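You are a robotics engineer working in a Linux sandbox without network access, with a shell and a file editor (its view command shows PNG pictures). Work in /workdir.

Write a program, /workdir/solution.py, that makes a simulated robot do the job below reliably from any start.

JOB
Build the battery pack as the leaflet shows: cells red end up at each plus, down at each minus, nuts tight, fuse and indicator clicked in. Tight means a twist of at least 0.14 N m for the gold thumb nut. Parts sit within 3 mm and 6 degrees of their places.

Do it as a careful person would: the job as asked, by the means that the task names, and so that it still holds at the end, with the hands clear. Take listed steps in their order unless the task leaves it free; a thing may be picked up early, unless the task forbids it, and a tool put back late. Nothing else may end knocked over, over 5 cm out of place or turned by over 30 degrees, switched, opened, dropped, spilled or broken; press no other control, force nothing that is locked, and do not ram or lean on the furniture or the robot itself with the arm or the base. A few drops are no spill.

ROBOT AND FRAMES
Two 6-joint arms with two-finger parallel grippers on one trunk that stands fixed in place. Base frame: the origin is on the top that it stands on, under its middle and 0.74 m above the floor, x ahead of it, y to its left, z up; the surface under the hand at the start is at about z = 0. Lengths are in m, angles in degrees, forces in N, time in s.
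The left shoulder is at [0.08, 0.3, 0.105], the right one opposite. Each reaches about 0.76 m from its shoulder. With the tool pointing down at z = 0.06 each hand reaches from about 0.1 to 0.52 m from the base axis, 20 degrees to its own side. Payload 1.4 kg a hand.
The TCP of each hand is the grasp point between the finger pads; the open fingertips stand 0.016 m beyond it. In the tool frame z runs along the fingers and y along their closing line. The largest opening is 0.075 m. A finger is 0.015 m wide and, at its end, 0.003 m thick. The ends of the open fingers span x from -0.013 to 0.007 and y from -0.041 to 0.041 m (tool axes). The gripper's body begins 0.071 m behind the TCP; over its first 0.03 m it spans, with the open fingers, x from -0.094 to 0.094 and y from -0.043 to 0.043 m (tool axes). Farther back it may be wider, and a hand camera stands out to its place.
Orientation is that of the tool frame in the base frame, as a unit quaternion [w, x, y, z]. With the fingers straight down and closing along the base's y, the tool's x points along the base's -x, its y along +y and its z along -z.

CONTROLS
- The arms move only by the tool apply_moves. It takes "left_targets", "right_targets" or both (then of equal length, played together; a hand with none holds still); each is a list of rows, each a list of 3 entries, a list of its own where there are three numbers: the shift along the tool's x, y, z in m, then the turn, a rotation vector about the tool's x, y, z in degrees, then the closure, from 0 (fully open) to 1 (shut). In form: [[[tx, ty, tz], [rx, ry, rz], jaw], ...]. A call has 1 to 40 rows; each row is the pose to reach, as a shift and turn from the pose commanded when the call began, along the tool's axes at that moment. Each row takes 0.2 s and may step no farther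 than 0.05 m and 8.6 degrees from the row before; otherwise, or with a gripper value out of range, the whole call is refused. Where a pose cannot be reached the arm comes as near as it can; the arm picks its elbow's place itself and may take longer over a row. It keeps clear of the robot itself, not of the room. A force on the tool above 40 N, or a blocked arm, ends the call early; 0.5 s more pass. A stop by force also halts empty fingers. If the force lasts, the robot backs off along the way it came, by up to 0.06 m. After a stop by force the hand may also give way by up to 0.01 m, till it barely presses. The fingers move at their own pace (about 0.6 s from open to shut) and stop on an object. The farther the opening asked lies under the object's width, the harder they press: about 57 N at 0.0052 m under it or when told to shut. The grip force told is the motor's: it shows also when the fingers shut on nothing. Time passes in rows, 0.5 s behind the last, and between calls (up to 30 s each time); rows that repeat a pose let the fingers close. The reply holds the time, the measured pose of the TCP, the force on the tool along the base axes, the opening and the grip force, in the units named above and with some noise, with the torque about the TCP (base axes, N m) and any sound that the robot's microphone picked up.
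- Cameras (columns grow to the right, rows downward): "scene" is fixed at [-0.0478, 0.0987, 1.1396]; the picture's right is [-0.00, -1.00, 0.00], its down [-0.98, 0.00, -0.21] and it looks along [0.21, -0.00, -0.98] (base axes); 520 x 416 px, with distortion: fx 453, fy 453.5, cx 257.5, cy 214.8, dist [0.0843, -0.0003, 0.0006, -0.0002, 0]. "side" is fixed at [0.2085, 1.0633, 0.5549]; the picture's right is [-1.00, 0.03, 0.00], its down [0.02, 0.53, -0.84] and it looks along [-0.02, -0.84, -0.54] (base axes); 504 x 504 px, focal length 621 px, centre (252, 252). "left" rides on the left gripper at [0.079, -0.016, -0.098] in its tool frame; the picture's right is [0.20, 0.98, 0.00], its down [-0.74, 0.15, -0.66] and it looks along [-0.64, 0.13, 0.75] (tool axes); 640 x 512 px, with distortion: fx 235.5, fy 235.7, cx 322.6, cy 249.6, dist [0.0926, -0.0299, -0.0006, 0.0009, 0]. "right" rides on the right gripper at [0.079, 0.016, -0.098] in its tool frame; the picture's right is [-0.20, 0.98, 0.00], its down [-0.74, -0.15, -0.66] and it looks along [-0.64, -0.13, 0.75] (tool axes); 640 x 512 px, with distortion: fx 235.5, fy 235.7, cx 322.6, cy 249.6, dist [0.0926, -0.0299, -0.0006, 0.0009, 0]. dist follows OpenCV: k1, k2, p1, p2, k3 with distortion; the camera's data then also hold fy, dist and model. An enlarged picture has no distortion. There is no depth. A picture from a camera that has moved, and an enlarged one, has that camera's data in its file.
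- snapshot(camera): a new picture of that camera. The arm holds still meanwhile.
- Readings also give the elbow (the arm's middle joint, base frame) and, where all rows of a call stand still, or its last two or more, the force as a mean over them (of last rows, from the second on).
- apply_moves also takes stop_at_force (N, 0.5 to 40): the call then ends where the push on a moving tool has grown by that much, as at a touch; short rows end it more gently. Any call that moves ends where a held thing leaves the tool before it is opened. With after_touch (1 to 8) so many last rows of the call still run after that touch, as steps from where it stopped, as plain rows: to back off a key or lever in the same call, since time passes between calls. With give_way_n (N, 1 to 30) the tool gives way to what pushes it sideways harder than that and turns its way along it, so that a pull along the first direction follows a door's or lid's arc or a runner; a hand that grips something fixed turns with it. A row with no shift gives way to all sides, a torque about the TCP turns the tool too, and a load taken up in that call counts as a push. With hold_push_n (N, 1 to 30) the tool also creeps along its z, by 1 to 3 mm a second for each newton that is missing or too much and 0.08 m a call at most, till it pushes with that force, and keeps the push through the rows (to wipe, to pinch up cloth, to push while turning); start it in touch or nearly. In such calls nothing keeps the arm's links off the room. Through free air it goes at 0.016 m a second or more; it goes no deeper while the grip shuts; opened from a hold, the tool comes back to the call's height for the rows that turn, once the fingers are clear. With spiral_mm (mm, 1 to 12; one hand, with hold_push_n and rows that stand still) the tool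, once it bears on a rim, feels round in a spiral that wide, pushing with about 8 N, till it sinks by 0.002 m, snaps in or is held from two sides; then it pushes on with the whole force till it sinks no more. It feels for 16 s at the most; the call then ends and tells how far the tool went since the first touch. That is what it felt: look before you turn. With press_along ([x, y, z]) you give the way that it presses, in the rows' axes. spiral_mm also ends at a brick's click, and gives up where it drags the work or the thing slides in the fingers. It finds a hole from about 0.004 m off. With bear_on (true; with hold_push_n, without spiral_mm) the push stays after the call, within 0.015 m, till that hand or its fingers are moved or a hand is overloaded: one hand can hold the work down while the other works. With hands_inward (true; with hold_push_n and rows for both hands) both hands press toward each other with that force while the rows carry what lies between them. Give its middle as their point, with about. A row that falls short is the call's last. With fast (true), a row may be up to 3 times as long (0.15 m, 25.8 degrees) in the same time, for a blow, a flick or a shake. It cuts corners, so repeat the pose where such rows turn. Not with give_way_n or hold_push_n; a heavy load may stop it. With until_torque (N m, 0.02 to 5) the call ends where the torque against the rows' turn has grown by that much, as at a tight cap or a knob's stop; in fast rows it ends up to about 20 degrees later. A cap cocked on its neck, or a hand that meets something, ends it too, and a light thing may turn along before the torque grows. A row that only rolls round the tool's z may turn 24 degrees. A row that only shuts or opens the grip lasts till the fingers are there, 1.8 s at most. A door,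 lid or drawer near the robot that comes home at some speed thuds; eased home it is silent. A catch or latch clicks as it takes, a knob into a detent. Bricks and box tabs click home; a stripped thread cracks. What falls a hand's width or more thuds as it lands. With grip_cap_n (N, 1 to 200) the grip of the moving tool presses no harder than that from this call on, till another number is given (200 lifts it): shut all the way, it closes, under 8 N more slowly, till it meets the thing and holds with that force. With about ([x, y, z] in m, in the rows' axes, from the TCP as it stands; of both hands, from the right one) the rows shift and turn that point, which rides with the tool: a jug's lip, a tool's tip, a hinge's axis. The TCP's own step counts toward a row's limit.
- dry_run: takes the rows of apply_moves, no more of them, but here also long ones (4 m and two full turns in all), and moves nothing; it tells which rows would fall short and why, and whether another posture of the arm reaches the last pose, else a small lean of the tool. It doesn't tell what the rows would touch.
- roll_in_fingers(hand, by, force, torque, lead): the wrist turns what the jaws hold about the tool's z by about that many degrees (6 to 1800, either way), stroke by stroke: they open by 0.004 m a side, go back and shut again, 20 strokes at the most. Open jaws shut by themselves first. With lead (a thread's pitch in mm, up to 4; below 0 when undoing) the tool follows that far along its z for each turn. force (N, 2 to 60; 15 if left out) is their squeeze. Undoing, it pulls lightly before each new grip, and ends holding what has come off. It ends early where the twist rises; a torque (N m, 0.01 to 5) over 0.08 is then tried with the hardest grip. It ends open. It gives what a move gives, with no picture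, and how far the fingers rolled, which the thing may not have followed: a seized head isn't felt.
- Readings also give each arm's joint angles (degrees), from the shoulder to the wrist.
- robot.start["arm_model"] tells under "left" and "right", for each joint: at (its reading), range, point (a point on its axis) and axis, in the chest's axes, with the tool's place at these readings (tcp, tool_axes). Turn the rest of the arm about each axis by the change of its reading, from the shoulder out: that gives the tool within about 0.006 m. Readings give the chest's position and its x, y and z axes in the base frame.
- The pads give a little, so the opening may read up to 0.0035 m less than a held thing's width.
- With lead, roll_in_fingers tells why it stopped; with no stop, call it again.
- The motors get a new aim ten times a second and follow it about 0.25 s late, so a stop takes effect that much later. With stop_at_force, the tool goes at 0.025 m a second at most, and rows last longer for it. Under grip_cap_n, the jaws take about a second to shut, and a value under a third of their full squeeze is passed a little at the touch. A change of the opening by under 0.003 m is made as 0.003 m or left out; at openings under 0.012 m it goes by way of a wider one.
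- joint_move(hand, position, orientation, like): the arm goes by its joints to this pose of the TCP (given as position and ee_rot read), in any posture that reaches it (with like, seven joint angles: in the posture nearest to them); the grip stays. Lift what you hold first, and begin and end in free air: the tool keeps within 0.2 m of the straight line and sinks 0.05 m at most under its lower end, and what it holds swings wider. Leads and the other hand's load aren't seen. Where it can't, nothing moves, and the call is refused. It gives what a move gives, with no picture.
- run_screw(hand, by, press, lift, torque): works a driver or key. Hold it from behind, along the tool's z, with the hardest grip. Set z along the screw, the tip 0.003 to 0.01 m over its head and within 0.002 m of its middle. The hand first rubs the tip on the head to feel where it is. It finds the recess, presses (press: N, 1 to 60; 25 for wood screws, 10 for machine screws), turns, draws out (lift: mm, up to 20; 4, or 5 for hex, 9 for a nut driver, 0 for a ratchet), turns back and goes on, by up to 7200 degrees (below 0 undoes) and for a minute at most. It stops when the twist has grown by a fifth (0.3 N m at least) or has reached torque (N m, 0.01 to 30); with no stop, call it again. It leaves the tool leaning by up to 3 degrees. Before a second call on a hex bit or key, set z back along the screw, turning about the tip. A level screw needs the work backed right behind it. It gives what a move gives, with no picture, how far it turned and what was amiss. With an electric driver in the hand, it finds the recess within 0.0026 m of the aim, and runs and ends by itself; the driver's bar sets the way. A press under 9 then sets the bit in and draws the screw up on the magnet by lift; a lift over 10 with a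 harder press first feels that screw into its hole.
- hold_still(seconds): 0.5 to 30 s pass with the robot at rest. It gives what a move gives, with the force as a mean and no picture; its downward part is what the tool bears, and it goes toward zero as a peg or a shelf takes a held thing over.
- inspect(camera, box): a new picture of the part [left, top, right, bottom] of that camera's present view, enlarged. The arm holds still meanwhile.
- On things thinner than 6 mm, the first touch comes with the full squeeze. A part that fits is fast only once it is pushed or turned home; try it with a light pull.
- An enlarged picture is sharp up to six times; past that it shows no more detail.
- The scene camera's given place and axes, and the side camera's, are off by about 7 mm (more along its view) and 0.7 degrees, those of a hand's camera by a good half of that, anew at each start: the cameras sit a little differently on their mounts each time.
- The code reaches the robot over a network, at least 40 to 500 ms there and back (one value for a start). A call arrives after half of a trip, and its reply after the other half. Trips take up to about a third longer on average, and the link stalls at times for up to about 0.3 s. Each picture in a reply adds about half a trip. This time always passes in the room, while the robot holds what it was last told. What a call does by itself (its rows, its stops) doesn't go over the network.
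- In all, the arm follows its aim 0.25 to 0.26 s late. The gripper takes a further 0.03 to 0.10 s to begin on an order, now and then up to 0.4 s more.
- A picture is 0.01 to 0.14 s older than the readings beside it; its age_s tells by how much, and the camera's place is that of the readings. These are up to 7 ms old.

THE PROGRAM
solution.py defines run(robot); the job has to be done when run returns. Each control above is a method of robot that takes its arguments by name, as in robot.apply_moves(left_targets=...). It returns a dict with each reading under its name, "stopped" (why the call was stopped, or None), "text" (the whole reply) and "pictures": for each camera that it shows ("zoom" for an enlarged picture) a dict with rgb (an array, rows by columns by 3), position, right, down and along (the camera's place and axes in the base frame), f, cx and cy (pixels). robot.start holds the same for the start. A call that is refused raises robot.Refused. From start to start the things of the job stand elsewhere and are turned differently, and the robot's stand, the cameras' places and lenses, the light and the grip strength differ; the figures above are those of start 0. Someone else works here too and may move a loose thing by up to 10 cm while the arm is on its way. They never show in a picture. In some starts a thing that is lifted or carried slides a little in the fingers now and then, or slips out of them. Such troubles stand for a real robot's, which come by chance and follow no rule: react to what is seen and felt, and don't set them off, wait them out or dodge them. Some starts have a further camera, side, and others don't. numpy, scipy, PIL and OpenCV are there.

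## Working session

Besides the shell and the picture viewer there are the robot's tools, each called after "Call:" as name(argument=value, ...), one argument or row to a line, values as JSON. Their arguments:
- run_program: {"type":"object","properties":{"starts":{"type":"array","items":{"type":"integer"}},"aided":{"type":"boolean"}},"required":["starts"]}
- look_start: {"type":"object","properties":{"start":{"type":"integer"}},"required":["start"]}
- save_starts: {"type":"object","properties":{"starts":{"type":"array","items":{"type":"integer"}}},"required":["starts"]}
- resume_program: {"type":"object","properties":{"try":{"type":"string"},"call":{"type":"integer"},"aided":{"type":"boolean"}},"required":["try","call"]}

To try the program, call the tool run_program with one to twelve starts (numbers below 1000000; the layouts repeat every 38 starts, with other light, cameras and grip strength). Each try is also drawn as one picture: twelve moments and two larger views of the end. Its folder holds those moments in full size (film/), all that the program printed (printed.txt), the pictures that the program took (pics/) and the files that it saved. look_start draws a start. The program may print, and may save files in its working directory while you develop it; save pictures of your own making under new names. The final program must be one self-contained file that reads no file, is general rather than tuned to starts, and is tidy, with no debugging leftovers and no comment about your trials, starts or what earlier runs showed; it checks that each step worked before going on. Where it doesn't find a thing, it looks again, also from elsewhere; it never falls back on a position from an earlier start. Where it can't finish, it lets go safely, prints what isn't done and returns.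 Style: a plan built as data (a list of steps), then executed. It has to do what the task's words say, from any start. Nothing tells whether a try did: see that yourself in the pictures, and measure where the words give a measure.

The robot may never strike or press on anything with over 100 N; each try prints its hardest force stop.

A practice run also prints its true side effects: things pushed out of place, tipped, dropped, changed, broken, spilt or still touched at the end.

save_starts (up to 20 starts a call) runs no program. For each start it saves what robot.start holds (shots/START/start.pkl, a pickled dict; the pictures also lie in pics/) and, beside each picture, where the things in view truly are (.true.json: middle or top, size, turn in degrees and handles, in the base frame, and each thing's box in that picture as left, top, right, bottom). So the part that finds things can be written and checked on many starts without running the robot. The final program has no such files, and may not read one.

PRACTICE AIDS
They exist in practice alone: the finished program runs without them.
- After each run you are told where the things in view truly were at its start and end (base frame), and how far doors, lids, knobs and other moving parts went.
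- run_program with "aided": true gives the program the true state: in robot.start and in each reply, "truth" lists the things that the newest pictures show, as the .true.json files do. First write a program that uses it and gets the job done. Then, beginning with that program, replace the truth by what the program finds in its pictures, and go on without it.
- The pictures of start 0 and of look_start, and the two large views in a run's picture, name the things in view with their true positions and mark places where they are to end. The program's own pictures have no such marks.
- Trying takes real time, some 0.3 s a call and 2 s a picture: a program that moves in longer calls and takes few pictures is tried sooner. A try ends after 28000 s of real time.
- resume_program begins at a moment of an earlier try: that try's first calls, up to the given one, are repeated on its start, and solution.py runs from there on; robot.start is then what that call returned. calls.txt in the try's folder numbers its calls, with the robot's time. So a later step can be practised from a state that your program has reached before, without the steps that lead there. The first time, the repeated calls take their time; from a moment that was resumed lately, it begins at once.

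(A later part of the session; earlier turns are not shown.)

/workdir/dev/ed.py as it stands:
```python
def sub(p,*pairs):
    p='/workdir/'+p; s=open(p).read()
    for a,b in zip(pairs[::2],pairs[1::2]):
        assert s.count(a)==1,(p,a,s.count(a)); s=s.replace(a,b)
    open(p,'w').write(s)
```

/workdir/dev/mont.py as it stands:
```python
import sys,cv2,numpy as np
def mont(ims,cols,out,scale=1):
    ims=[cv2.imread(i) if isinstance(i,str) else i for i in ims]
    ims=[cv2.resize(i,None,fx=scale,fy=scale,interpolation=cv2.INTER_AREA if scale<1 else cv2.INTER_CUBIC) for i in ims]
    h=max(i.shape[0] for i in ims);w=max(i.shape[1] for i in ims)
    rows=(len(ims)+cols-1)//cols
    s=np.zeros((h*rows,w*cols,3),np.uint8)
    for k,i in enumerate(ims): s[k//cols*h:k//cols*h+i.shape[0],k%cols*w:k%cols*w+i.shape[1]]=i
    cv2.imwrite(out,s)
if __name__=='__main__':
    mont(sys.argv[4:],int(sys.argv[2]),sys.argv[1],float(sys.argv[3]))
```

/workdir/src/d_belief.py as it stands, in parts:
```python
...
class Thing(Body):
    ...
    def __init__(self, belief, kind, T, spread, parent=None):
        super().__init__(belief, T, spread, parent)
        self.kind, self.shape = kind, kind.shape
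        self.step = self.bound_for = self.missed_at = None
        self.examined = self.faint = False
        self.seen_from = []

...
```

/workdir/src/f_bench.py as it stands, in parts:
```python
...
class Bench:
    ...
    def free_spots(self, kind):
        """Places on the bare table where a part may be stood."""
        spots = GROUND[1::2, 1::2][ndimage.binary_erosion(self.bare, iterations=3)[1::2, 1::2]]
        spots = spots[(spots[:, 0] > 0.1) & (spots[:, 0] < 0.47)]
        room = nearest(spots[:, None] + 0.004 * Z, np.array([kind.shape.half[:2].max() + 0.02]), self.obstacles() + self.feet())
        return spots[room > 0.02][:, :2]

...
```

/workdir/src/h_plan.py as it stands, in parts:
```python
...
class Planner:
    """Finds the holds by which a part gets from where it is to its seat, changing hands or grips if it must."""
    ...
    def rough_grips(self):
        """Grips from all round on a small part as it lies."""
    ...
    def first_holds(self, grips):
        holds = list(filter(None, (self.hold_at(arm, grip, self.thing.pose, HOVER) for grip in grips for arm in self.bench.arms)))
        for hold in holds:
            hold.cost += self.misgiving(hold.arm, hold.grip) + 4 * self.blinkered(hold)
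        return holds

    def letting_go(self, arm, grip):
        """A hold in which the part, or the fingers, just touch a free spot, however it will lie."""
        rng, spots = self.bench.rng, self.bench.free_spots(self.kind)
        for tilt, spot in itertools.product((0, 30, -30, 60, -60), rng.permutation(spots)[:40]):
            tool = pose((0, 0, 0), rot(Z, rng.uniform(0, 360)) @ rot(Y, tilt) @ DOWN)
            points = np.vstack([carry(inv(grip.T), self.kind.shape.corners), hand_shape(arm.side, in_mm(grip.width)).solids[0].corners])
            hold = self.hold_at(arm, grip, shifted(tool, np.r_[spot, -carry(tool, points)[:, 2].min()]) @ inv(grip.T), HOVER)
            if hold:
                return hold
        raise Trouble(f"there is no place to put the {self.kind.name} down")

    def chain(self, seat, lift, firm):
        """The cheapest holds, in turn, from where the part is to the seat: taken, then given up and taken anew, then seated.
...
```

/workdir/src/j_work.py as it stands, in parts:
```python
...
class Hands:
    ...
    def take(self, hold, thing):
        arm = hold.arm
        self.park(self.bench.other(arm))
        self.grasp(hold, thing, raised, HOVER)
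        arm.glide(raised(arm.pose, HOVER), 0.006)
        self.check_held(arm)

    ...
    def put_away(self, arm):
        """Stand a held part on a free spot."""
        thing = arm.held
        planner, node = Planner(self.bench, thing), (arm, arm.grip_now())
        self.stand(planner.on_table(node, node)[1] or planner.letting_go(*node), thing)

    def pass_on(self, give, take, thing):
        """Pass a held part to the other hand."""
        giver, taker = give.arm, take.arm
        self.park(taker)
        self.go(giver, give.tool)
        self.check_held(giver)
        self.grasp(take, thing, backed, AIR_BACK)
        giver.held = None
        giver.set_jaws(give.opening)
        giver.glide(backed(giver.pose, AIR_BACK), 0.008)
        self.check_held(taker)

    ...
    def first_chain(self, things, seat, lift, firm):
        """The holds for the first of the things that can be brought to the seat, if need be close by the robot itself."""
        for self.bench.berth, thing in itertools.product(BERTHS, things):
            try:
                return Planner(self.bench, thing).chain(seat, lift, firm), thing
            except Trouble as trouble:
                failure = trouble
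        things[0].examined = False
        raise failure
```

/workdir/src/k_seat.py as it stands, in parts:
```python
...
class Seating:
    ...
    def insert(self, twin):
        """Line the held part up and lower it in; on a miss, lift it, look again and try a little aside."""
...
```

```bash
cd /workdir; grep -v -E "creep|pack " runs/053_start70/log.txt | awk '/c1136 /{f=1} f' | head -16 | cut -c1-200; python3 dev/mont.py view/m.png 2 0.7 runs/053_start70/{f1116,f1130,v1136,f1153}.jpg
```

```text
c1136 t1756     look l fus 0.96/111 d0.3 a0.1
c1137 t1759    !! apply_moves {'left hand out of reach, approached as far as the arm can': "row 5 (row 5: the arm would meet the robot's body; short by 0.005 m and 0.0 degrees)"} None
c1137 t1759 >>> fuse clicked in: the left arm was stopped: row 5 (row 5: the arm would meet the robot's body; short by 0.005 m and 0.0 degrees)
c1144 t1770 >>> fuse clicked in: no way was found to bring the fuse to its seat
c1153 t1802   find fuse orange left 0.95@0.23,0.37 0.56@0.21,0.36 0.56@0.21,0.36 0.55@0.21,0.36
c1153 t1802   found ['fuse'] missing []
c1153 t1802 >>> fuse clicked in: no way was found to bring the fuse to its seat
c1160 t1836   find fuse orange left 0.78@0.23,0.37 0.71@0.23,0.37 0.51@0.35,0.41 0.44@0.21,0.37
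c1160 t1836   found ['fuse'] missing []
c1160 t1836 >>> fuse clicked in: no way was found to bring the fuse to its seat
c1167 t1863   find fuse orange left 0.95@0.23,0.37 0.57@0.21,0.36 0.55@0.21,0.36 0.53@0.21,0.36
c1167 t1863   found ['fuse'] missing []
c1167 t1863 >>> fuse clicked in: no way was found to bring the fuse to its seat
c1174 t1894   find fuse orange left 0.81@0.23,0.37 0.49@0.21,0.36 0.47@0.21,0.36 0.46@0.21,0.36
c1174 t1894   found ['fuse'] missing []
c1174 t1894 >>> fuse clicked in: no way was found to bring the fuse to its seat
```

View /workdir/view/m.png

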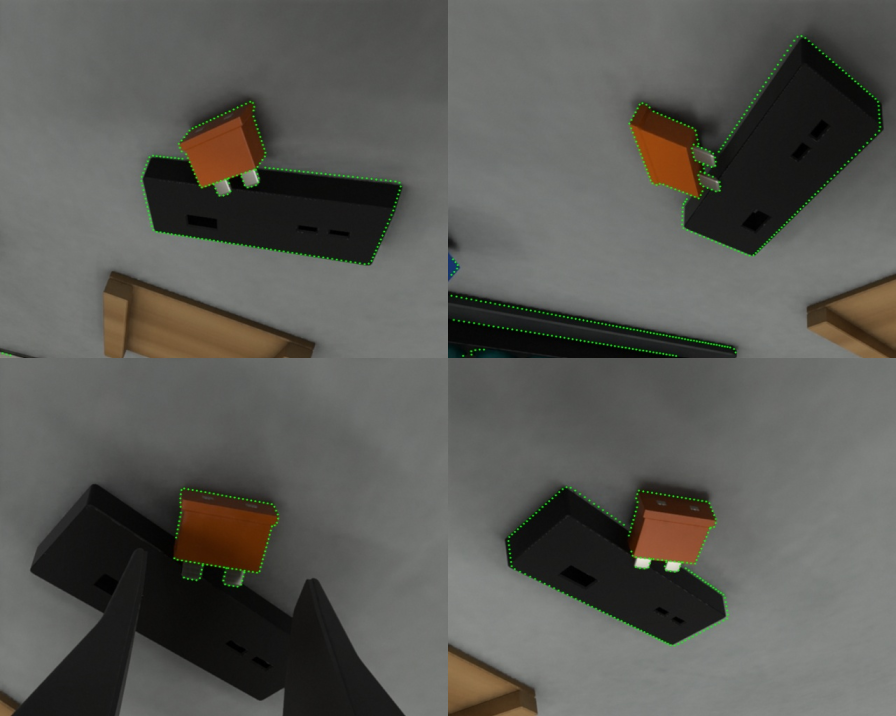

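```bash
cd /workdir; python3 - <<'E'
import sys; sys.path.insert(0,'dev')
from ed import sub
sub('src/h_plan.py','''        rng, spots = self.bench.rng, self.bench.free_spots(self.kind)
        for tilt, spot in itertools.product((0, 30, -30, 60, -60), rng.permutation(spots)[:40]):
''','''        rng, spots = self.bench.rng, self.bench.free_spots(self.kind)
        unhandy = np.abs(np.linalg.norm(spots - arm.chain.foot[:2], axis=1) - 0.3) + rng.uniform(0, 0.08, len(spots))
        for tilt, spot in itertools.product((0, 30, -30, 60, -60), spots[unhandy.argsort()[:40]]):
''')
sub('src/j_work.py','''    def pass_on(self, give, take, thing):''','''    def move_aside(self, thing):
        """Take a part by whatever grip there is, and put it on a free spot."""
        planner = Planner(self.bench, thing)
        holds = planner.first_holds([*thing.kind.grips, *thing.kind.edge_grips, *planner.rough_grips()])
        if holds:
            self.take(min(holds, key=lambda hold: hold.cost), thing)
            self.put_away(thing.parent)

    def pass_on(self, give, take, thing):''',
'''        """The holds for the first of the things that can be brought to the seat, if need be close by the robot itself."""
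''','''        """The holds for the first of the things that can be brought to the seat, if need be close by the robot itself.

        Where there are none, the part is to be looked at again, and after that it is moved."""
''',
'''        things[0].examined = False
        raise failure''','''        thing = things[0]
        thing.examined, thing.baffling = False, not thing.baffling
        if not thing.baffling and not thing.parent:
            self.move_aside(thing)
        raise failure''')
sub('src/d_belief.py','self.examined = self.faint = False','self.examined = self.faint = self.baffling = False')
E
grep -v -E "creep|pack |look|find" runs/053_start61/log.txt | awk '/STEP 9/{f=1} /STEP 11/{f=0} f' | cut -c1-230 | head -90
```

```text
c624 t866 STEP 9 nut 2 on its stud real 844
c624 t866   plan nut [ 223.56 -300.23    0.03] R+0@7 0.7 3s
c638 t887     gripped w 19.4 F 57
c640 t890   plan nut [ 220.32 -301.03   15.07] R-3@12 0.1 2s
c652 t903     doubt 7.6 0.45 F [1.5 1.1 1.1]
c674 t933     seen 12.4 0.75 F [0.6 0.5 9.1]
c678 t938     doubt 9.2 0.30 F [1.4 0.6 0.7]
c688 t950     seen 12.4 0.98 F [0.7 1.  9. ]
c692 t955     doubt 10.0 0.29 F [ 0.5  0.7 -0.4]
c704 t968     seen 12.6 0.78 F [-0.4  0.8  7.1]
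c708 t973     doubt 9.9 0.28 F [ 0.1  0.2 -0.3]
c716 t982     seen 12.4 1.48 F [ 0.  -0.7  4.9]
c718 t985     doubt 13.6 0.27 F [-0.7 -0.8 -0.2]
c729 t997     seen 12.5 1.11 F [0.5 0.8 7.3]
c733 t1002     doubt 10.6 0.27 F [-0.6  1.  -0.3]
c747 t1017     seen 12.2 2.50 F [-1.4 -0.7  4.1]
c751 t1022     doubt 9.2 0.26 F [0.  0.1 0.3]
c758 t1030     seen 12.3 1.76 F [-0.1  0.5  6.7]
c762 t1035     doubt 11.0 0.26 F [2.6 0.5 0. ]
c776 t1050     seen 12.6 3.71 F [-1.  -0.9  4.4]
c777 t1053 >>> nut 2 on its stud: the nut does not go in
c780 t1058   plan nut [335.27 -95.2  105.64] R-5@8 0.3 2s
c793 t1072     doubt 13.2 0.25 F [ 1.2  1.4 -0.7]
c804 t1084     seen 8.8 3.08 F [0.6 1.5 7.8]
c808 t1089     doubt 12.9 0.24 F [ 0.5 -0.2  0.5]
c821 t1103     seen 9.0 2.77 F [-0.9 -0.6  6.2]
c825 t1108     doubt 10.4 0.24 F [ 0.3  0.8 -0.2]
c834 t1120     seen 9.8 4.18 F [-0.6 -1.3  4.4]
c838 t1125     doubt 12.1 0.36 F [-0.5  0.2 -0.5]
c840 t1129     down 6.6 1.58 F [2.5 1.  4.9]
c841 t1131     down 6.2 1.34 F [2.9 1.7 9.1]
c842 t1131     seen 6.1 1.03 F [2.9 1.7 9.1]
c843 t1134    !! apply_moves {} stopped in row 4 (right hand): the held thing left the tool; the commanded pose is now the measured one
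c846 t1137     home 5.8 0.14 F [-1.9 -0.4 -0.3]
c864 t1168     stroke 240 h 4.61 [] r yaw -108.4 False push 0 tilt 0
c874 t1184     stroke 240 h 3.82 [] r yaw -108.4 False push 0 tilt 0
c884 t1200     stroke 240 h 2.96 [] r yaw -108.4 False push 0 tilt 0
c894 t1216     stroke 240 h 2.17 [] r yaw -108.4 False push 0 tilt 0
c904 t1233     stroke 240 h 1.43 [] r yaw -108.7 False push 0 tilt 0
c905 t1235 >>> done: nut 2 on its stud
c905 t1235 STEP 10 both nuts tight real 1353
c975 t1313     stroke 240 h 1.16 [0.07 0.04 0.03 0.03 0.08 0.05 0.11 0.09 0.08 0.06 0.06 0.08 0.08 0.09 0.15 0.13 0.11 0.15 0.12 0.08 0.06 0.1  0.08 0.09 0.1  0.05 0.04 0.03] r yaw -108.7 False push 0 tilt 0
c978 t1318    !! apply_moves {} stopped in row 1 (right hand): the held thing left the tool; the commanded pose is now the measured one
c978 t1318 >>> both nuts tight: the right arm was stopped: stopped in row 1 (right hand): the held thing left the tool; the commanded pose is now the measured one
c1003 t1342   found ['base'] missing []
c1013 t1373 >>> both nuts tight: the fingers shut to 25 mm on the nut
c1035 t1401     stroke 16 h 1.03 [-0.13 -0.03] r yaw -39.8 False push 10 tilt 0
c1095 t1472     stroke 240 h 1.31 [ 0.    0.05  0.06  0.02  0.03  0.08  0.04  0.07  0.04  0.05  0.04  0.01  0.03  0.05  0.08  0.02  0.05  0.06  0.06 -0.02  0.04] l yaw -40.2 False push 0 tilt 0
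c1147 t1538     stroke 108 h 0.68 [-0.05 -0.05  0.37  0.28  0.32  0.23  0.07 -0.07 -0.05 -0.28 -0.09  0.29  0.28  0.3   0.21  0.12  0.23] r yaw -39.2 True push 10 tilt 0
c1204 t1601     stroke 240 h 0.39 [0.03 0.06 0.06 0.06 0.04 0.04 0.06 0.05 0.06 0.04 0.03 0.05 0.04 0.09 0.03 0.07 0.11 0.09 0.07 0.11 0.12] r yaw -39.4 False push 0 tilt 0
c1253 t1656     stroke 100 h -0.02 [-0.08 -0.01  0.42  0.23  0.31  0.26  0.2   0.05  0.11 -0.07 -0.11  0.19  0.32  0.45  0.3   0.28  0.34] r yaw -38.4 True push 10 tilt 0
c1336 t1744     stroke 240 h -0.59 [0.04 0.05 0.08 0.08 0.07 0.07 0.12 0.08 0.09 0.09 0.09 0.09 0.07 0.07 0.07 0.11 0.14 0.08 0.09 0.14 0.07 0.13 0.11 0.11 0.1  0.09 0.11 0.14 0.16 0.09 0.16 0.17 0.16 0.2 ] r yaw -38.9 False push 
c1381 t1792     stroke 68 h -0.01 [0.02 0.13 0.13 0.09 0.09 0.16 0.2  0.17 0.19 0.25 0.23 0.18 0.21 0.19 0.21] r yaw -39.1 True push 10 tilt 0
c1468 t1883     stroke 240 h -1.05 [0.07 0.06 0.07 0.08 0.1  0.11 0.08 0.1  0.06 0.1  0.07 0.09 0.07 0.07 0.08 0.12 0.08 0.03 0.13 0.04 0.12 0.13 0.11 0.1  0.16 0.13 0.11 0.11 0.14 0.14 0.15 0.17 0.15 0.17 0.17 0.18] r yaw -39.2 F
c1478 t1901 >>> both nuts tight: the fingers shut to 0 mm on the nut
c1551 t1986     stroke 136 h -0.46 [-0.11  0.03  0.   -0.02  0.15  0.13  0.14  0.14  0.19  0.23  0.24  0.27  0.15  0.12  0.2   0.07  0.07  0.21  0.21  0.05  0.29  0.25  0.16  0.24  0.1   0.24] l yaw -12.4 True push 0 tilt 20
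c1569 t2007     stroke 16 h -1.21 [0.07 0.15] l yaw -15.1 False push 10 tilt 0
c1638 t2084     stroke 120 h -0.54 [ 0.07  0.17  0.07 -0.05  0.01  0.14  0.16  0.11  0.1   0.16  0.13  0.16  0.16  0.12  0.17  0.15  0.18  0.18  0.19  0.18  0.06  0.45  0.39  0.4   0.3   0.47] r yaw -15.4 True push 0 tilt 20
c1689 t2143    !! apply_moves {'left hand out of reach, approached as far as the arm can': "row 1 (row 1: the arm can't take that pose from this posture; short by 0.0 m and 3.0 degrees)"} None
c1689 t2143 >>> both nuts tight: the left arm was stopped: row 1 (row 1: the arm can't take that pose from this posture; short by 0.0 m and 3.0 degrees)
c1733 t2206     stroke 40 h -0.26 [0.14 0.13 0.12 0.3  0.32 0.29 0.2  0.27 0.5  0.44] r yaw -17.4 True push 0 tilt 20
c1767 t2246     stroke 36 h -1.17 [0.33 0.24 0.27 0.27 0.43 0.4  0.31 0.28 0.29] l yaw -17.5 True push 0 tilt 10
c1768 t2248 >>> done: both nuts tight
```

```bash
cd /workdir; awk '/^c975 /{f=1} /^c1036 /{f=0} f' runs/053_start61/log.txt | grep -v find | cut -c1-200 | head -40; sed -n '972,992p' runs/053_start61/calls.txt | tr '\n' ';'; ls runs/053_start61 | grep -E "^v(097|098|099|100|101)" | tr '\n' ' '
```

```text
c975 t1313       pack 0.08/414 off 3.2
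c975 t1313       pack 0.28/391 off 15.9
c975 t1313     look r bas 0.06/147 d0.0 a0.0; bri 0.11/131 d0.0 a0.0; nut 0.20/42 d0.0 a0.0
c975 t1313     stroke 240 h 1.16 [0.07 0.04 0.03 0.03 0.08 0.05 0.11 0.09 0.08 0.06 0.06 0.08 0.08 0.09 0.15 0.13 0.11 0.15 0.12 0.08 0.06 0.1  0.08 0.09 0.1  0.05 0.04 0.03] r yaw -108.7 False push 0
c978 t1318    !! apply_moves {} stopped in row 1 (right hand): the held thing left the tool; the commanded pose is now the measured one
c978 t1318 >>> both nuts tight: the right arm was stopped: stopped in row 1 (right hand): the held thing left the tool; the commanded pose is now the measured one
c987 t1328       pack 0.06/566 off 0.4
c987 t1328       pack 0.20/400 off 20.1
c987 t1328     look r bas 0.08/266 d0.0 a0.0; bri 0.08/192 d0.0 a0.0; nut 0.16/71 d0.0 a0.0
c987 t1328 >>> both nuts tight: the pack is not where it was
c1003 t1342   found ['base'] missing []
c1007 t1361     look r bas 0.99/160 d1.8 a0.2; bri 0.99/141 d2.3 a1.5; nut 0.86/71 d0.5 a0.2
c1009 t1363     look r bas 1.00/210 d0.4 a0.1; bri 0.99/133 d0.1 a0.4; nut 0.77/96 d0.2 a0.1
c1013 t1373 >>> both nuts tight: the fingers shut to 25 mm on the nut
c1021 t1382     look r bas 0.99/165 d1.3 a1.1; bri 0.99/135 d0.7 a0.4; nut 0.83/71 d0.3 a0.1
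c1023 t1384     look r bas 1.00/224 d0.1 a0.1; bri 1.00/130 d0.2 a0.1; nut 0.83/96 d0.3 a0.1
c1033 t1400     look r bas 0.97/147 d0.2 a0.0; bri 0.95/166 d0.8 a0.3; nut 0.82/94 d0.2 a0.0
c1035 t1401     look r bas 0.98/135 d1.4 a0.2; bri 0.84/115 d0.4 a0.3; nut 0.81/95 d0.4 a0.1
c1035 t1401     stroke 16 h 1.03 [-0.13 -0.03] r yaw -39.8 False push 10 tilt 0
c1042 t1417     look l bas 0.96/310 d1.5 a0.3; bri 0.99/205 d0.3 a0.2; nut 0.94/53 d0.1 a0.0
c1044 t1418     look l bas 0.87/117 d0.3 a0.1; bri 1.00/195 d0.2 a0.3; nut 0.84/96 d0.1 a0.1
c1092 t1468     look l bas 0.92/73 d0.0 a0.0; bri 0.97/177 d0.4 a0.1; nut 0.86/92 d0.3 a0.1
c1095 t1472     look l bas 0.87/162 d0.1 a0.0; bri 0.99/196 d1.2 a0.1; nut 0.82/83 d0.3 a0.1
c1095 t1472     stroke 240 h 1.31 [ 0.    0.05  0.06  0.02  0.03  0.08  0.04  0.07  0.04  0.05  0.04  0.01  0.03  0.05  0.08  0.02  0.05  0.06  0.06 -0.02  0.04] l yaw -40.2 False push 0 tilt 0
c1102 t1487     look r bas 1.00/178 d1.6 a0.2; bri 0.99/110 d0.6 a0.1; nut 0.89/69 d0.2 a0.1
c1104 t1489     look r bas 1.00/227 d0.3 a0.1; bri 0.99/130 d0.3 a0.1; nut 0.87/95 d0.1 a0.1
c1145 t1535     look r bas 0.97/141 d0.5 a0.1; bri 1.00/132 d0.5 a0.1; nut 0.84/82 d0.3 a0.1
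c1147 t1538     look r bas 0.97/226 d3.3 a0.7; bri 0.96/97 d0.8 a0.5; nut 0.80/87 d0.8 a0.3
c1147 t1538     stroke 108 h 0.68 [-0.05 -0.05  0.37  0.28  0.32  0.23  0.07 -0.07 -0.05 -0.28 -0.09  0.29  0.28  0.3   0.21  0.12  0.23] r yaw -39.2 True push 10 tilt 0
c1151 t1545     look r bas 1.00/76 d1.8 a0.4; bri 0.95/177 d0.6 a0.2; nut 0.93/76 d0.9 a0.2
c1153 t1547     look r bas 0.98/38 d0.7 a0.3; bri 0.96/164 d0.4 a0.1; nut 0.86/95 d0.6 a0.1
c1201 t1596     look r bas 0.94/235 d0.4 a0.0; bri 0.99/142 d0.5 a0.2; nut 0.87/96 d0.7 a0.3
c1204 t1601     look r bas 1.00/35 d0.9 a0.1; bri 0.99/163 d0.9 a0.2; nut 0.86/96 d0.4 a0.1
c1204 t1601     stroke 240 h 0.39 [0.03 0.06 0.06 0.06 0.04 0.04 0.06 0.05 0.06 0.04 0.03 0.05 0.04 0.09 0.03 0.07 0.11 0.09 0.07 0.11 0.12] r yaw -39.4 False push 0 tilt 0
c1208 t1607     look r bas 0.99/181 d2.9 a0.4; bri 0.98/139 d0.4 a0.3; nut 0.86/71 d0.3 a0.1
c1210 t1609     look r bas 1.00/220 d0.5 a0.1; bri 0.99/130 d0.1 a0.0; nut 0.82/96 d0.2 a0.0
c1251 t1654     look r bas 0.94/211 d0.4 a0.1; bri 0.98/127 d0.2 a0.0; nut 0.83/81 d0.3 a0.1
c1253 t1656     look r bas 0.98/223 d3.1 a0.6; bri 0.91/96 d0.6 a0.4; nut 0.76/87 d0.4 a0.2
c1253 t1656     stroke 100 h -0.02 [-0.08 -0.01  0.42  0.23  0.31  0.26  0.2   0.05  0.11 -0.07 -0.11  0.19  0.32  0.45  0.3   0.28  0.34] r yaw -38.4 True push 10 tilt 0
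c1257 t1663     look r bas 1.00/78 d1.4 a0.3; bri 0.95/176 d0.4 a0.1; nut 0.92/78 d0.5 a0.1
972 1307.7 s inspect;973 1310.3 s apply_moves;974 1312.7 s apply_moves;975 1313.0 s inspect;976 1316.1 s apply_moves;977 1317.1 s dry_run;978 1317.9 s apply_moves;979 1319.2 s hold_still;980 1320.4 s apply_moves;981 1321.7 s hold_still;982 1322.9 s apply_moves;983 1324.9 s apply_moves;984 1326.7 s joint_move;985 1327.0 s dry_run;986 1328.1 s apply_moves;987 1328.4 s inspect;988 1331.1 s hold_still;989 1332.2 s apply_moves;990 1333.5 s hold_still;991 1334.8 s apply_moves;992 1335.1 s dry_run;v0972.jpg v0975.jpg v0987.jpg v1007.jpg v1009.jpg 
```

```bash
cd /workdir; awk '/^c905 /{f=1} /^c976 /{f=0} f' runs/053_start61/log.txt | grep -v find | cut -c1-150 | head -40; cat > /tmp/seq.py <<'E'
import sys,glob,os,cv2,numpy as np
run=sys.argv[1]; out=[]
for n in sys.argv[2:]:
    f=sorted(glob.glob(f'/workdir/runs/{run}/pics/*.png'),key=lambda f:int(os.path.basename(f).split('_')[0]))
    out.append(n)
E
ls runs/053_start61/pics | wc -l; ls runs/053_start61/pics | sed -n '600,606p'; python3 dev/mont.py view/m.png 2 0.7 runs/053_start61/{v0912,v0972,v0975,v1009}.jpg 2>&1 | tail -1; ls runs/053_start61 | grep -E "^v09[01]"
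```

```text
c905 t1235 >>> done: nut 2 on its stud
c905 t1235 STEP 10 both nuts tight real 1353
c908 t1238     look r bas 0.90/213 d0.6 a0.2; bri 0.98/205 d0.4 a0.1; nut 0.85/69 d0.1 a0.0
c910 t1240     look r bas 0.81/163 d0.4 a0.1; bri 0.98/161 d0.1 a0.1; nut 0.82/96 d0.1 a0.1
c954 t1284       pack 0.62/333 off 4.0
c954 t1284       pack 0.50/343 off 13.1
c956 t1287       pack 0.55/315 off 13.8
c958 t1289       pack 0.64/242 off 5.0
c958 t1289       pack 0.54/265 off 13.2
c960 t1291       pack 0.54/182 off 9.2
c960 t1291       pack 0.44/194 off 2.2
c962 t1294       pack 0.53/172 off 9.5
c962 t1294       pack 0.49/180 off 1.9
c964 t1297       pack 0.56/159 off 9.3
c964 t1297       pack 0.47/180 off 2.4
c966 t1300       pack 0.62/144 off 5.6
c966 t1300       pack 0.52/165 off 11.3
c972 t1307     look r bas 1.00/44 d0.4 a0.2; bri 0.89/110 d0.5 a0.2; nut 0.82/95 d0.1 a0.0
c975 t1313       pack 0.08/414 off 3.2
c975 t1313       pack 0.28/391 off 15.9
c975 t1313     look r bas 0.06/147 d0.0 a0.0; bri 0.11/131 d0.0 a0.0; nut 0.20/42 d0.0 a0.0
c975 t1313     stroke 240 h 1.16 [0.07 0.04 0.03 0.03 0.08 0.05 0.11 0.09 0.08 0.06 0.06 0.08 0.08 0.09 0.15 0.13 0.11 0.15 0.12 0.08 0.06 0.1  0.08 0
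c978 t1318    !! apply_moves {} stopped in row 1 (right hand): the held thing left the tool; the commanded pose is now the measured one
c978 t1318 >>> both nuts tight: the right arm was stopped: stopped in row 1 (right hand): the held thing left the tool; the commanded pose is now the 
c987 t1328       pack 0.06/566 off 0.4
c987 t1328       pack 0.20/400 off 20.1
c987 t1328     look r bas 0.08/266 d0.0 a0.0; bri 0.08/192 d0.0 a0.0; nut 0.16/71 d0.0 a0.0
c987 t1328 >>> both nuts tight: the pack is not where it was
c1003 t1342   found ['base'] missing []
c1007 t1361     look r bas 0.99/160 d1.8 a0.2; bri 0.99/141 d2.3 a1.5; nut 0.86/71 d0.5 a0.2
c1009 t1363     look r bas 1.00/210 d0.4 a0.1; bri 0.99/133 d0.1 a0.4; nut 0.77/96 d0.2 a0.1
c1013 t1373 >>> both nuts tight: the fingers shut to 25 mm on the nut
c1021 t1382     look r bas 0.99/165 d1.3 a1.1; bri 0.99/135 d0.7 a0.4; nut 0.83/71 d0.3 a0.1
c1023 t1384     look r bas 1.00/224 d0.1 a0.1; bri 1.00/130 d0.2 a0.1; nut 0.83/96 d0.3 a0.1
c1033 t1400     look r bas 0.97/147 d0.2 a0.0; bri 0.95/166 d0.8 a0.3; nut 0.82/94 d0.2 a0.0
c1035 t1401     look r bas 0.98/135 d1.4 a0.2; bri 0.84/115 d0.4 a0.3; nut 0.81/95 d0.4 a0.1
c1035 t1401     stroke 16 h 1.03 [-0.13 -0.03] r yaw -39.8 False push 10 tilt 0
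c1042 t1417     look l bas 0.96/310 d1.5 a0.3; bri 0.99/205 d0.3 a0.2; nut 0.94/53 d0.1 a0.0
c1044 t1418     look l bas 0.87/117 d0.3 a0.1; bri 1.00/195 d0.2 a0.3; nut 0.84/96 d0.1 a0.1
c1092 t1468     look l bas 0.92/73 d0.0 a0.0; bri 0.97/177 d0.4 a0.1; nut 0.86/92 d0.3 a0.1
1286
1613_zoom.png
1615_zoom.json
1615_zoom.png
1617_zoom.json
1617_zoom.png
1619_zoom.json
1619_zoom.png

v0901.jpg
v0904.jpg
v0908.jpg
v0910.jpg
```

```bash
cd /workdir; wc -l src/*.py; grep -n "itertools" src/*.py | head; cat src/k_seat.py
```

```text
   187 src/a_geom.py
   378 src/b_sight.py
   190 src/c_parts.py
   178 src/d_belief.py
   171 src/e_arm.py
   248 src/f_bench.py
   202 src/g_eyes.py
   259 src/h_plan.py
   254 src/i_find.py
   226 src/j_work.py
   367 src/k_seat.py
   280 src/l_job.py
  2940 total
src/c_parts.py:1:import itertools
src/c_parts.py:87:    for side, x, yaw, tilt in itertools.product(sides, (0, -45, 45, -72, 72), (0, 180), (0, 30, -30, 45, -45, 60)):
src/g_eyes.py:1:import itertools
src/g_eyes.py:11:BOX_CORNERS = np.array(list(itertools.product((-0.5, 0.5), repeat=3)))
src/g_eyes.py:66:        corners = np.array(list(itertools.product(np.linspace(0, 1, tiles), repeat=2))) * (size - 1 - span)
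src/h_plan.py:2:import itertools
src/h_plan.py:182:        for yaw, tilt in itertools.product(range(0, 360, 15), (0, 15, -15, 30, -30, -45, -60)):
src/h_plan.py:198:        for tilt, spot in itertools.product((0, 30, -30, 60, -60), spots[unhandy.argsort()[:40]]):
src/h_plan.py:232:        order = itertools.count()
src/j_work.py:217:        for self.bench.berth, thing in itertools.product(BERTHS, things):
from j_work import *

# ------------------------------------------- seating, pressing and screwing

PITCH = 0.001
RISING_TWIST, TIGHT_TWIST = 0.11, 0.2
TURNED_ALONG = 2
PRESSES = (6, 10, 13, 16, 19, 22, 25, 28)
RUNNING_GRIP, STEADYING_PUSH = 15, 10
NEARLY_DOWN, DOWN_AT_MOST = 0.0015, 0.0024


def clicked(reply):
    return any(word in str(reply.get("heard")) for word in ("snap", "click"))


class Seating:
    """One part on its way into its seat."""

    def __init__(self, hands, step, thing, arm):
        self.hands, self.bench, self.step, self.thing, self.arm = hands, hands.bench, step, thing, arm
        self.on = self.bench.all_of(step.on)[0]
        self.seat = step.seat
        self.seer, self.clicked = arm, False
        corners = thing.shape.corners
        self.bottom = corners[(corners @ step.seat[2, :3]).argsort()[:24]]

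    def tool(self, height):
        return raised(self.on.pose @ self.seat, height) @ inv(self.thing.T)

    def height(self):
        return (inv(self.on.pose) @ self.thing.pose)[2, 3] - self.seat[2, 3]

    def astray(self, wander=np.zeros(3)):
        """How far the part's foot is to the side of its way in."""
        miss = carry(self.thing.pose, self.bottom) - carry(self.on.pose @ self.seat, self.bottom) - wander
        return np.linalg.norm(miss[:, :2], axis=1).max()

    def doubt(self):
        """How unsure it is where the part's foot is, seen from above."""
        frame = self.on.frame().inverse() @ self.thing.frame()
        A = frame.T[:2, :3] @ adjoint(pose(-self.bottom.mean(0)))[:3]
        return math.sqrt(np.linalg.eigvalsh(A @ self.bench.belief.spread(frame) @ A.T)[-1])

    def look(self, arm, wide=False, untouched=False):
        """Measure the part and the pack in one picture."""
        pack = [thing for thing in self.bench.pack() if thing is not self.thing]
        points = corners_of([self.thing])
        points = corners_of(pack + [self.thing]) if wide else box_round(np.vstack([points, points - self.height() * Z]), 0.025)
        part, *found = self.hands.look(arm, [self.thing] + pack, points, [self.thing] * untouched)
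        large = [state for thing, state in zip(pack, found) if thing.shape.radius > LARGE]
        if wide and large[0] == MISSING and SEEN not in large:
            self.bench.lose(pack[0])
            raise Trouble("the base is not where it was")
        return part

    def hemmed_in(self):
        """Whether the other arm stands where this one has to go, to press the part home or to leave it."""
        home = self.arm.pressing(self.tool(-0.005), self.thing.T[:3, 3], PRESSES[-2 if self.step.firm else 0])
        return "other arm" in self.arm.rehearse([home, self.arm.aim_for(self.tool(0.035))])

    def look_from_aside(self):
        """Find the other hand's camera a place from which it sees the part."""
        other, places = self.bench.other(self.arm), [self.arm.camera.pose[:3, 3]]
        while self.seer is self.arm and len(places) < 3 and self.hands.visit(other, [self.thing, self.on], places):
            places.append(other.camera.pose[:3, 3])
            self.look(other, wide=True, untouched=True)
            if (self.look(other, untouched=True) == SEEN or len(places) == 3) and not self.hemmed_in():
                self.seer = other
        if self.seer is self.arm:
            self.hands.park(other)

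    def line_up(self, twin):
        """Bring the part over its seat, and measure both."""
        arm, clear = self.arm, self.step.clear
        self.seat = self.step.seat @ twin
        self.hands.park(self.bench.other(arm))
        self.hands.go(arm, self.tool(clear))
        self.thing.bound_for = self.step
        self.hands.check_held(arm)
        self.look(arm, wide=True)
        if self.thing.shape.radius > LARGE:
            arm.glide(self.tool(clear + 0.004) @ pose((0, 0.035 * np.sign(arm.camera.T[1, 3]), 0)), 0.01)
            self.look(arm, wide=True)
        if arm.chain.room(arm.readings_for(np.array([self.tool(clear), self.tool(0)]))).min() < 0.3:
            raise Moved(f"the {self.thing.kind.name} has shifted in the fingers")
        arm.glide(self.tool(clear), 0.006)
        arm.settle(self.tool(clear), carry(self.thing.T, self.bottom), within=0.001, tries=3)

    def enter(self, wander):
        """Creep down to the seat's mouth and on, steering sideways; True if the part goes in."""
        arm, mouth = self.arm, self.step.mouth
        aim = self.height()
        for _ in range(16):
            above = self.height() - mouth
            if above < -0.002 or aim < mouth - 0.008:
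                break
            aim -= 0.0006 if 0.0005 < above < 0.004 and self.astray(wander) > self.step.play else 0.003
            arm.steer(shifted(self.tool(self.height()), wander), shifted(self.tool(aim), wander))
            self.note("creep", self.height(), self.astray())
        return self.height() < mouth - 0.0015

    def lower(self):
        """Let the part down as far as it goes freely."""
        step = self.step
        for beyond in (0.004, 0.009):
            if self.height() > step.let_go + 0.001:
                self.arm.glide(self.tool(step.let_go - beyond), 0.003)
                self.note("down", self.height(), self.astray())

    def lean_on(self, force):
        self.arm.bear_down(self.tool(self.height() - 0.001), self.thing.T[:3, 3], force)
        self.clicked = clicked(self.arm.reply)

    def goes_in(self, wander):
        """Try the seat once. A push fit that has found the mouth is pressed, since only that shows whether it goes in."""
        step = self.step
        if self.enter(wander):
            self.lower()
        elif step.firm:
            self.lean_on(5)
        self.look(self.seer)
        self.note("seen", self.height(), self.astray())
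        if step.firm and not self.clicked and self.height() < step.mouth - 0.0002:
            height = self.height()
            self.press(lambda sunk: self.tool(height - sunk), self.thing.T[:3, 3])
            if not self.clicked and self.look(self.seer) == MISSING:
                raise Trouble(f"the {self.thing.kind.name} has turned in the fingers")
            self.note("firm", self.height(), self.astray())
        return self.clicked or self.height() < step.let_go + step.spare

    def insert(self, twin):
        """Line the held part up and lower it in; on a miss, lift it, look again and try a little aside."""
        arm, step = self.arm, self.step
        self.line_up(twin)
        over, wander = min(step.mouth + 0.008, step.clear), np.zeros(3)
        try:
            for attempt in range(8):
                arm.glide(self.tool(over), 0.005)
                arm.settle(self.tool(over), carry(self.thing.T, self.bottom), within=0.0008, tries=2)
                self.hands.check_grip(arm)
                self.look(arm)
                self.note("doubt", self.height(), self.doubt())
                if attempt >= 2 or self.doubt() > step.play / 2:
                    self.look_from_aside()
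                if self.goes_in(wander):
                    return
                wander = np.r_[self.bench.rng.normal(0, 0.0002 * attempt, 2), 0]
            raise Trouble(f"the {self.thing.kind.name} does not go in")
        except Trouble:
            if arm.held:
                self.bench.misgivings.append((arm, arm.grip_now()))
                arm.glide(raised(arm.pose, step.clear - self.height()), 0.005)
            raise

    def press(self, tool, point):
        """Press harder and harder till the click is heard; tool(sunk) is the tool's pose for the part so far down."""
        arm, start, extra = self.arm, self.arm.pose[2, 3], 0.0
        arm.trim = np.zeros(6)
        for force in PRESSES:
            sunk = start - arm.pose[2, 3]
            try:
                arm.bear_down(tool(sunk + 0.001), point, force + extra)
            except Trouble:
                return
            finally:
                self.clicked = clicked(arm.reply)
            extra = float(np.clip(extra + 0.6 * (force - arm.force[2]), -4, 4))
            self.note("press", start - arm.pose[2, 3], force / 1000)
            if self.clicked or start - arm.pose[2, 3] > 0.009:
                break
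        arm.bear_down(tool(start - arm.pose[2, 3]), point, 0)

    def press_on_top(self):
        """Press the part home with the shut fingertips."""
        bench, thing = self.bench, self.thing
        options = []
        for arm, yaw, tilt in itertools.product(bench.arms, range(0, 360, 45), (0, 15, -15, 30, -30, 45, -45)):
            tip = np.array([1.0 if tilt == 0 else 6.5 if tilt < 0 else -4.5, 0, 16.4]) * MM
            tool = thing.pose @ pose((0, 0, thing.shape.corners[:, 2].max()), rot(Z, yaw) @ rot(Y, tilt) @ DOWN) @ pose(-tip)
            q = arm.readings_for(np.array([raised(tool, -0.005), raised(tool, 0.02)]))
            if arm.chain.room(q).min() > JOINT_ROOM:
                pressing = q[:1] + arm.lean(q[0], tip, 24)
                cost = strain(arm.chain.room(q).min()) + crowding(bench.room(arm, q, 0, bench.obstacles([thing])).min())
                cost += 8 * (min(arm.chain.room(pressing)[0], bench.self_room(arm, pressing, hand_skin(arm.side, 0)[0])[0]) < 0)
                options.append((cost + abs(tilt) / 15, arm, inv(thing.pose) @ tool, tip))
        cost, arm, touch, tip = min(options, key=lambda option: option[0], default=(np.inf,) * 4)
        if np.isinf(cost):
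            raise Trouble(f"no hand can press on the {thing.kind.name}")
        self.arm = self.seer = arm
        self.hands.park(bench.other(arm))
        self.hands.go(arm, raised(thing.pose @ touch, 0.02), 0.03)
        self.look(arm)
        arm.set_jaws(0)
        tool = thing.pose @ touch
        arm.glide(raised(tool, 0.005), 0.004)
        arm.settle(raised(tool, 0.005), [tip], within=0.0008, tries=3)
        arm.glide(raised(tool, -0.002), 0.002)
        height = arm.pose[2, 3] - tool[2, 3]
        self.press(lambda sunk: raised(tool, height - sunk), tip)
        arm.glide(raised(arm.pose, 0.025), 0.006)
        arm.set_jaws(0.04)
        self.expect(0 if self.clicked else self.height())

    def expect(self, height):
        aside = 0.15 if self.thing.kind is NUT else 0.4
        spread = spread_of((aside, aside, 0.5 if self.clicked else 1.0), (0.4, 0.4, 0.01 if self.thing.kind.round else 0.3))
        self.thing.reset(raised(self.seat, height), spread, self.on)
        self.thing.step = self.step

    def leave(self, height=0.0):
        """Let the part go and rise clear of it."""
        self.hands.release(self.arm, self.on)
        self.expect(height)
        self.arm.glide(raised(self.arm.pose, 0.028), 0.006)

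    def confirm(self):
        """Make sure that the part is to be seen at its seat."""
        found = self.look(self.seer)
        for arm in (self.arm, self.bench.other(self.arm)):
            if found != SEEN and self.hands.visit(arm, [self.thing]):
                found = self.look(arm)
        if found == MISSING:
            self.bench.lose(self.thing)
            raise Trouble(f"the {self.thing.kind.name} is not in its seat")
        self.note("home", self.height(), self.astray())


class Screwing:
    """Turns a nut on its stud, stroke by stroke."""

    def __init__(self, hands, nut):
        self.hands, self.bench, self.nut = hands, hands.bench, nut
        self.arm = self.grasp = self.first = self.last = None
        self.twists, self.tight, self.push = [], False, 0

    def height(self):
        return self.nut.T[2, 3] - self.nut.step.seat[2, 3]

    def sweep(self, arm, grasp):
        """The angles between which an arm can turn the nut with a grasp, the greater first."""
        angles = np.arange(-360, 360, 6.0)
        q = arm.readings_for(raised(self.nut.pose @ spin(Z, angles) @ grasp, np.array([0, 0.025])[:, None, None]))
        free = (arm.chain.room(q).min(0) > 3) & np.r_[True, np.abs(np.diff(q[0], axis=0)).max(1) < 30]
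        if free.any():
            free[free] = self.bench.room(arm, q[0][free], 36, self.bench.obstacles([self.nut])) > 0.0005
        labels, count = ndimage.label(free)
        runs = [angles[labels == k + 1] for k in range(count)]
        return [(run[-1], run[0]) for run in runs]

    def turn(self, start, end, rise, step=16, push=0, **options):
        """Swing the tool round the stud, so far above the grasp; gives the angle reached, less if the fingers slip off."""
        angles = np.linspace(start, end, math.ceil(abs(end - start) / step) + 1)[1:]
        try:
            self.arm.follow([self.arm.aim_for(self.tool(a, rise), push) for a in angles], **options)
        except Slipped:
            return min(np.linspace(start, end, 60)[:-1], key=lambda a: gap(self.tool(a, rise), self.arm.pose)[1])
        return end

    def tool(self, turned_to, rise):
        return raised(self.nut.pose @ spin(Z, turned_to) @ self.grasp, rise)

    def catch_thread(self, arm, grasp):
        """With the grip that set the nut on, turn it back a little and then on."""
        self.arm, self.grasp = arm, grasp
        for first, last in self.sweep(arm, grasp):
            if last <= 0 <= first:
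                arm.trim = np.zeros(6)
                if self.turn(0, first, -0.004, fast=True) == first:
                    self.turn(first, last, -0.004, fast=True)

    def come_to(self):
        """Choose the hand and the grasp with the longest stroke, and set the open fingers round the nut."""
        options = [((first - last) * (1 - 0.12 * grip.cost), arm, grip.T, first, last) for arm in self.bench.arms
                   for grip in NUT.grips if grip.T[2, 2] < -0.6 for first, last in self.sweep(arm, grip.T)]
        merit, self.arm, self.grasp, self.first, self.last = max(options, key=lambda option: option[0], default=(0,) * 5)
        if merit < 20:
            raise Trouble("no hand can turn the nut")
        self.hands.park(self.bench.other(self.arm))
        self.hands.go(self.arm, self.tool(self.first, 0.025), 0.036)
        found = self.look(0.04)
        if SEEN not in found[1:]:
            self.bench.lose(self.nut.parent)
            raise Trouble("the pack is not where it was")
        self.arm.glide(self.tool(self.first, 0.016), 0.005)
        if self.look(0.01)[-1] == found[-1] == MISSING:
            self.bench.lose(self.nut)
            raise Trouble("the nut is not on its stud")
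        self.arm.glide(self.tool(self.first, 0.002), 0.005)

    def look(self, margin):
        things = [self.nut.parent] + self.bench.all_of(BRIDGE) + [self.nut]
        return self.hands.look(self.arm, things, box_round(corners_of([self.nut]), margin))

    def look_at_pack(self):
        """Look while allowing that the pack has turned along."""
        A = adjoint(self.nut.T)
        self.nut.parent.loosen(A @ spread_of((1, 1, 0.01), (0.01, 0.01, 1.5)) @ A.T)
        self.hands.look(self.arm, [self.nut.parent] + self.bench.all_of(BRIDGE), box_round(corners_of([self.nut]), 0.02))

    def wrench(self, end):
        """Turn on by steps, shorter as the twist rises, till the nut is tight; gives the angle reached.

        A pack that turns along is pushed down from then on, and proves the nut tight only if it turns even so."""
        arm, twists, start = self.arm, self.twists, self.nut.parent.pose
        at = to = self.first
        dragged = False
        while at == to > end and not (self.tight or dragged):
            to = max(at - (4 if max(twists[-3:], default=RISING_TWIST) >= RISING_TWIST else 12), end)
            at = self.turn(at, to, 0.002 if self.push else -0.003, 8, self.push)
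            twists.append(arm.torque @ arm.pose[:3, 2] / arm.pose[2, 2])
            self.look_at_pack()
            dragged = gap(start, self.nut.parent.pose)[1] > TURNED_ALONG
            self.tight = (len(twists) >= 9 and min(twists[-5::2]) > TIGHT_TWIST
                          or dragged and self.push > 0 and max(twists[-3:]) > TIGHT_TWIST)
        if self.push:
            arm.glide(self.tool(at, 0))
        if dragged:
            self.push = STEADYING_PUSH
        return at

    def stroke(self, most, tighten):
        """Grip, turn by so many degrees at most, let go and swing back, looking from both ends."""
        arm, end = self.arm, max(self.last, self.first - most)
        arm.settle(self.tool(self.first, 0.002 if self.push else 0), within=0.001, tries=2)
        arm.set_jaws(0, grip_cap_n=200 if tighten else RUNNING_GRIP)
        if abs(arm.width - NUT.grips[0].width) > 0.004:
            raise Trouble(f"the fingers shut to {in_mm(arm.width)} mm on the nut")
        arm.trim = np.zeros(6)
        at = self.wrench(end) if tighten else self.turn(self.first, end, -0.003, fast=True)
        arm.set_jaws(0.036)
        self.nut.T = raised(self.nut.T, -PITCH * (self.first - at) / 360)
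        self.nut.loosen(spread_of((0.02, 0.02, 0.15), (0.05, 0.05, 0.01)))
        self.look(0.02 if tighten else 0.008)
        self.turn(at, self.first, 0.002, 22, fast=True)
        self.look(0.02 if tighten else 0.008)
        self.note(self.first - at, self.twists)

    def run_down(self):
        """Turn the nut lightly till it is nearly down, or sinks no more."""
        self.come_to()
        heights, span = [self.height()], math.ceil(600 / (self.first - self.last))
        while heights[-1] > NEARLY_DOWN + 0.0002 and not (len(heights) > span and heights[-1 - span] - heights[-1] < 0.0003):
            self.stroke((heights[-1] - NEARLY_DOWN) / PITCH * 360, tighten=False)
            heights.append(self.height())
        self.rise()
        if heights[-1] > DOWN_AT_MOST:
            raise Trouble("the nut does not run down")

    def tighten(self):
        """Give the nut up to two thirds of a turn with the full grip; True if it has come tight and is down."""
        self.come_to()
        self.twists, self.tight = [], False
        for done in np.arange(0, 200, self.first - self.last):
            if not self.tight:
                self.stroke(240 - done, tighten=True)
        self.rise()
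        return self.tight and self.height() < DOWN_AT_MOST

    def rise(self):
        self.arm.glide(raised(self.arm.pose, 0.025), 0.006)

    def note(self, *_):
        pass


Seating.note = Screwing.note
```

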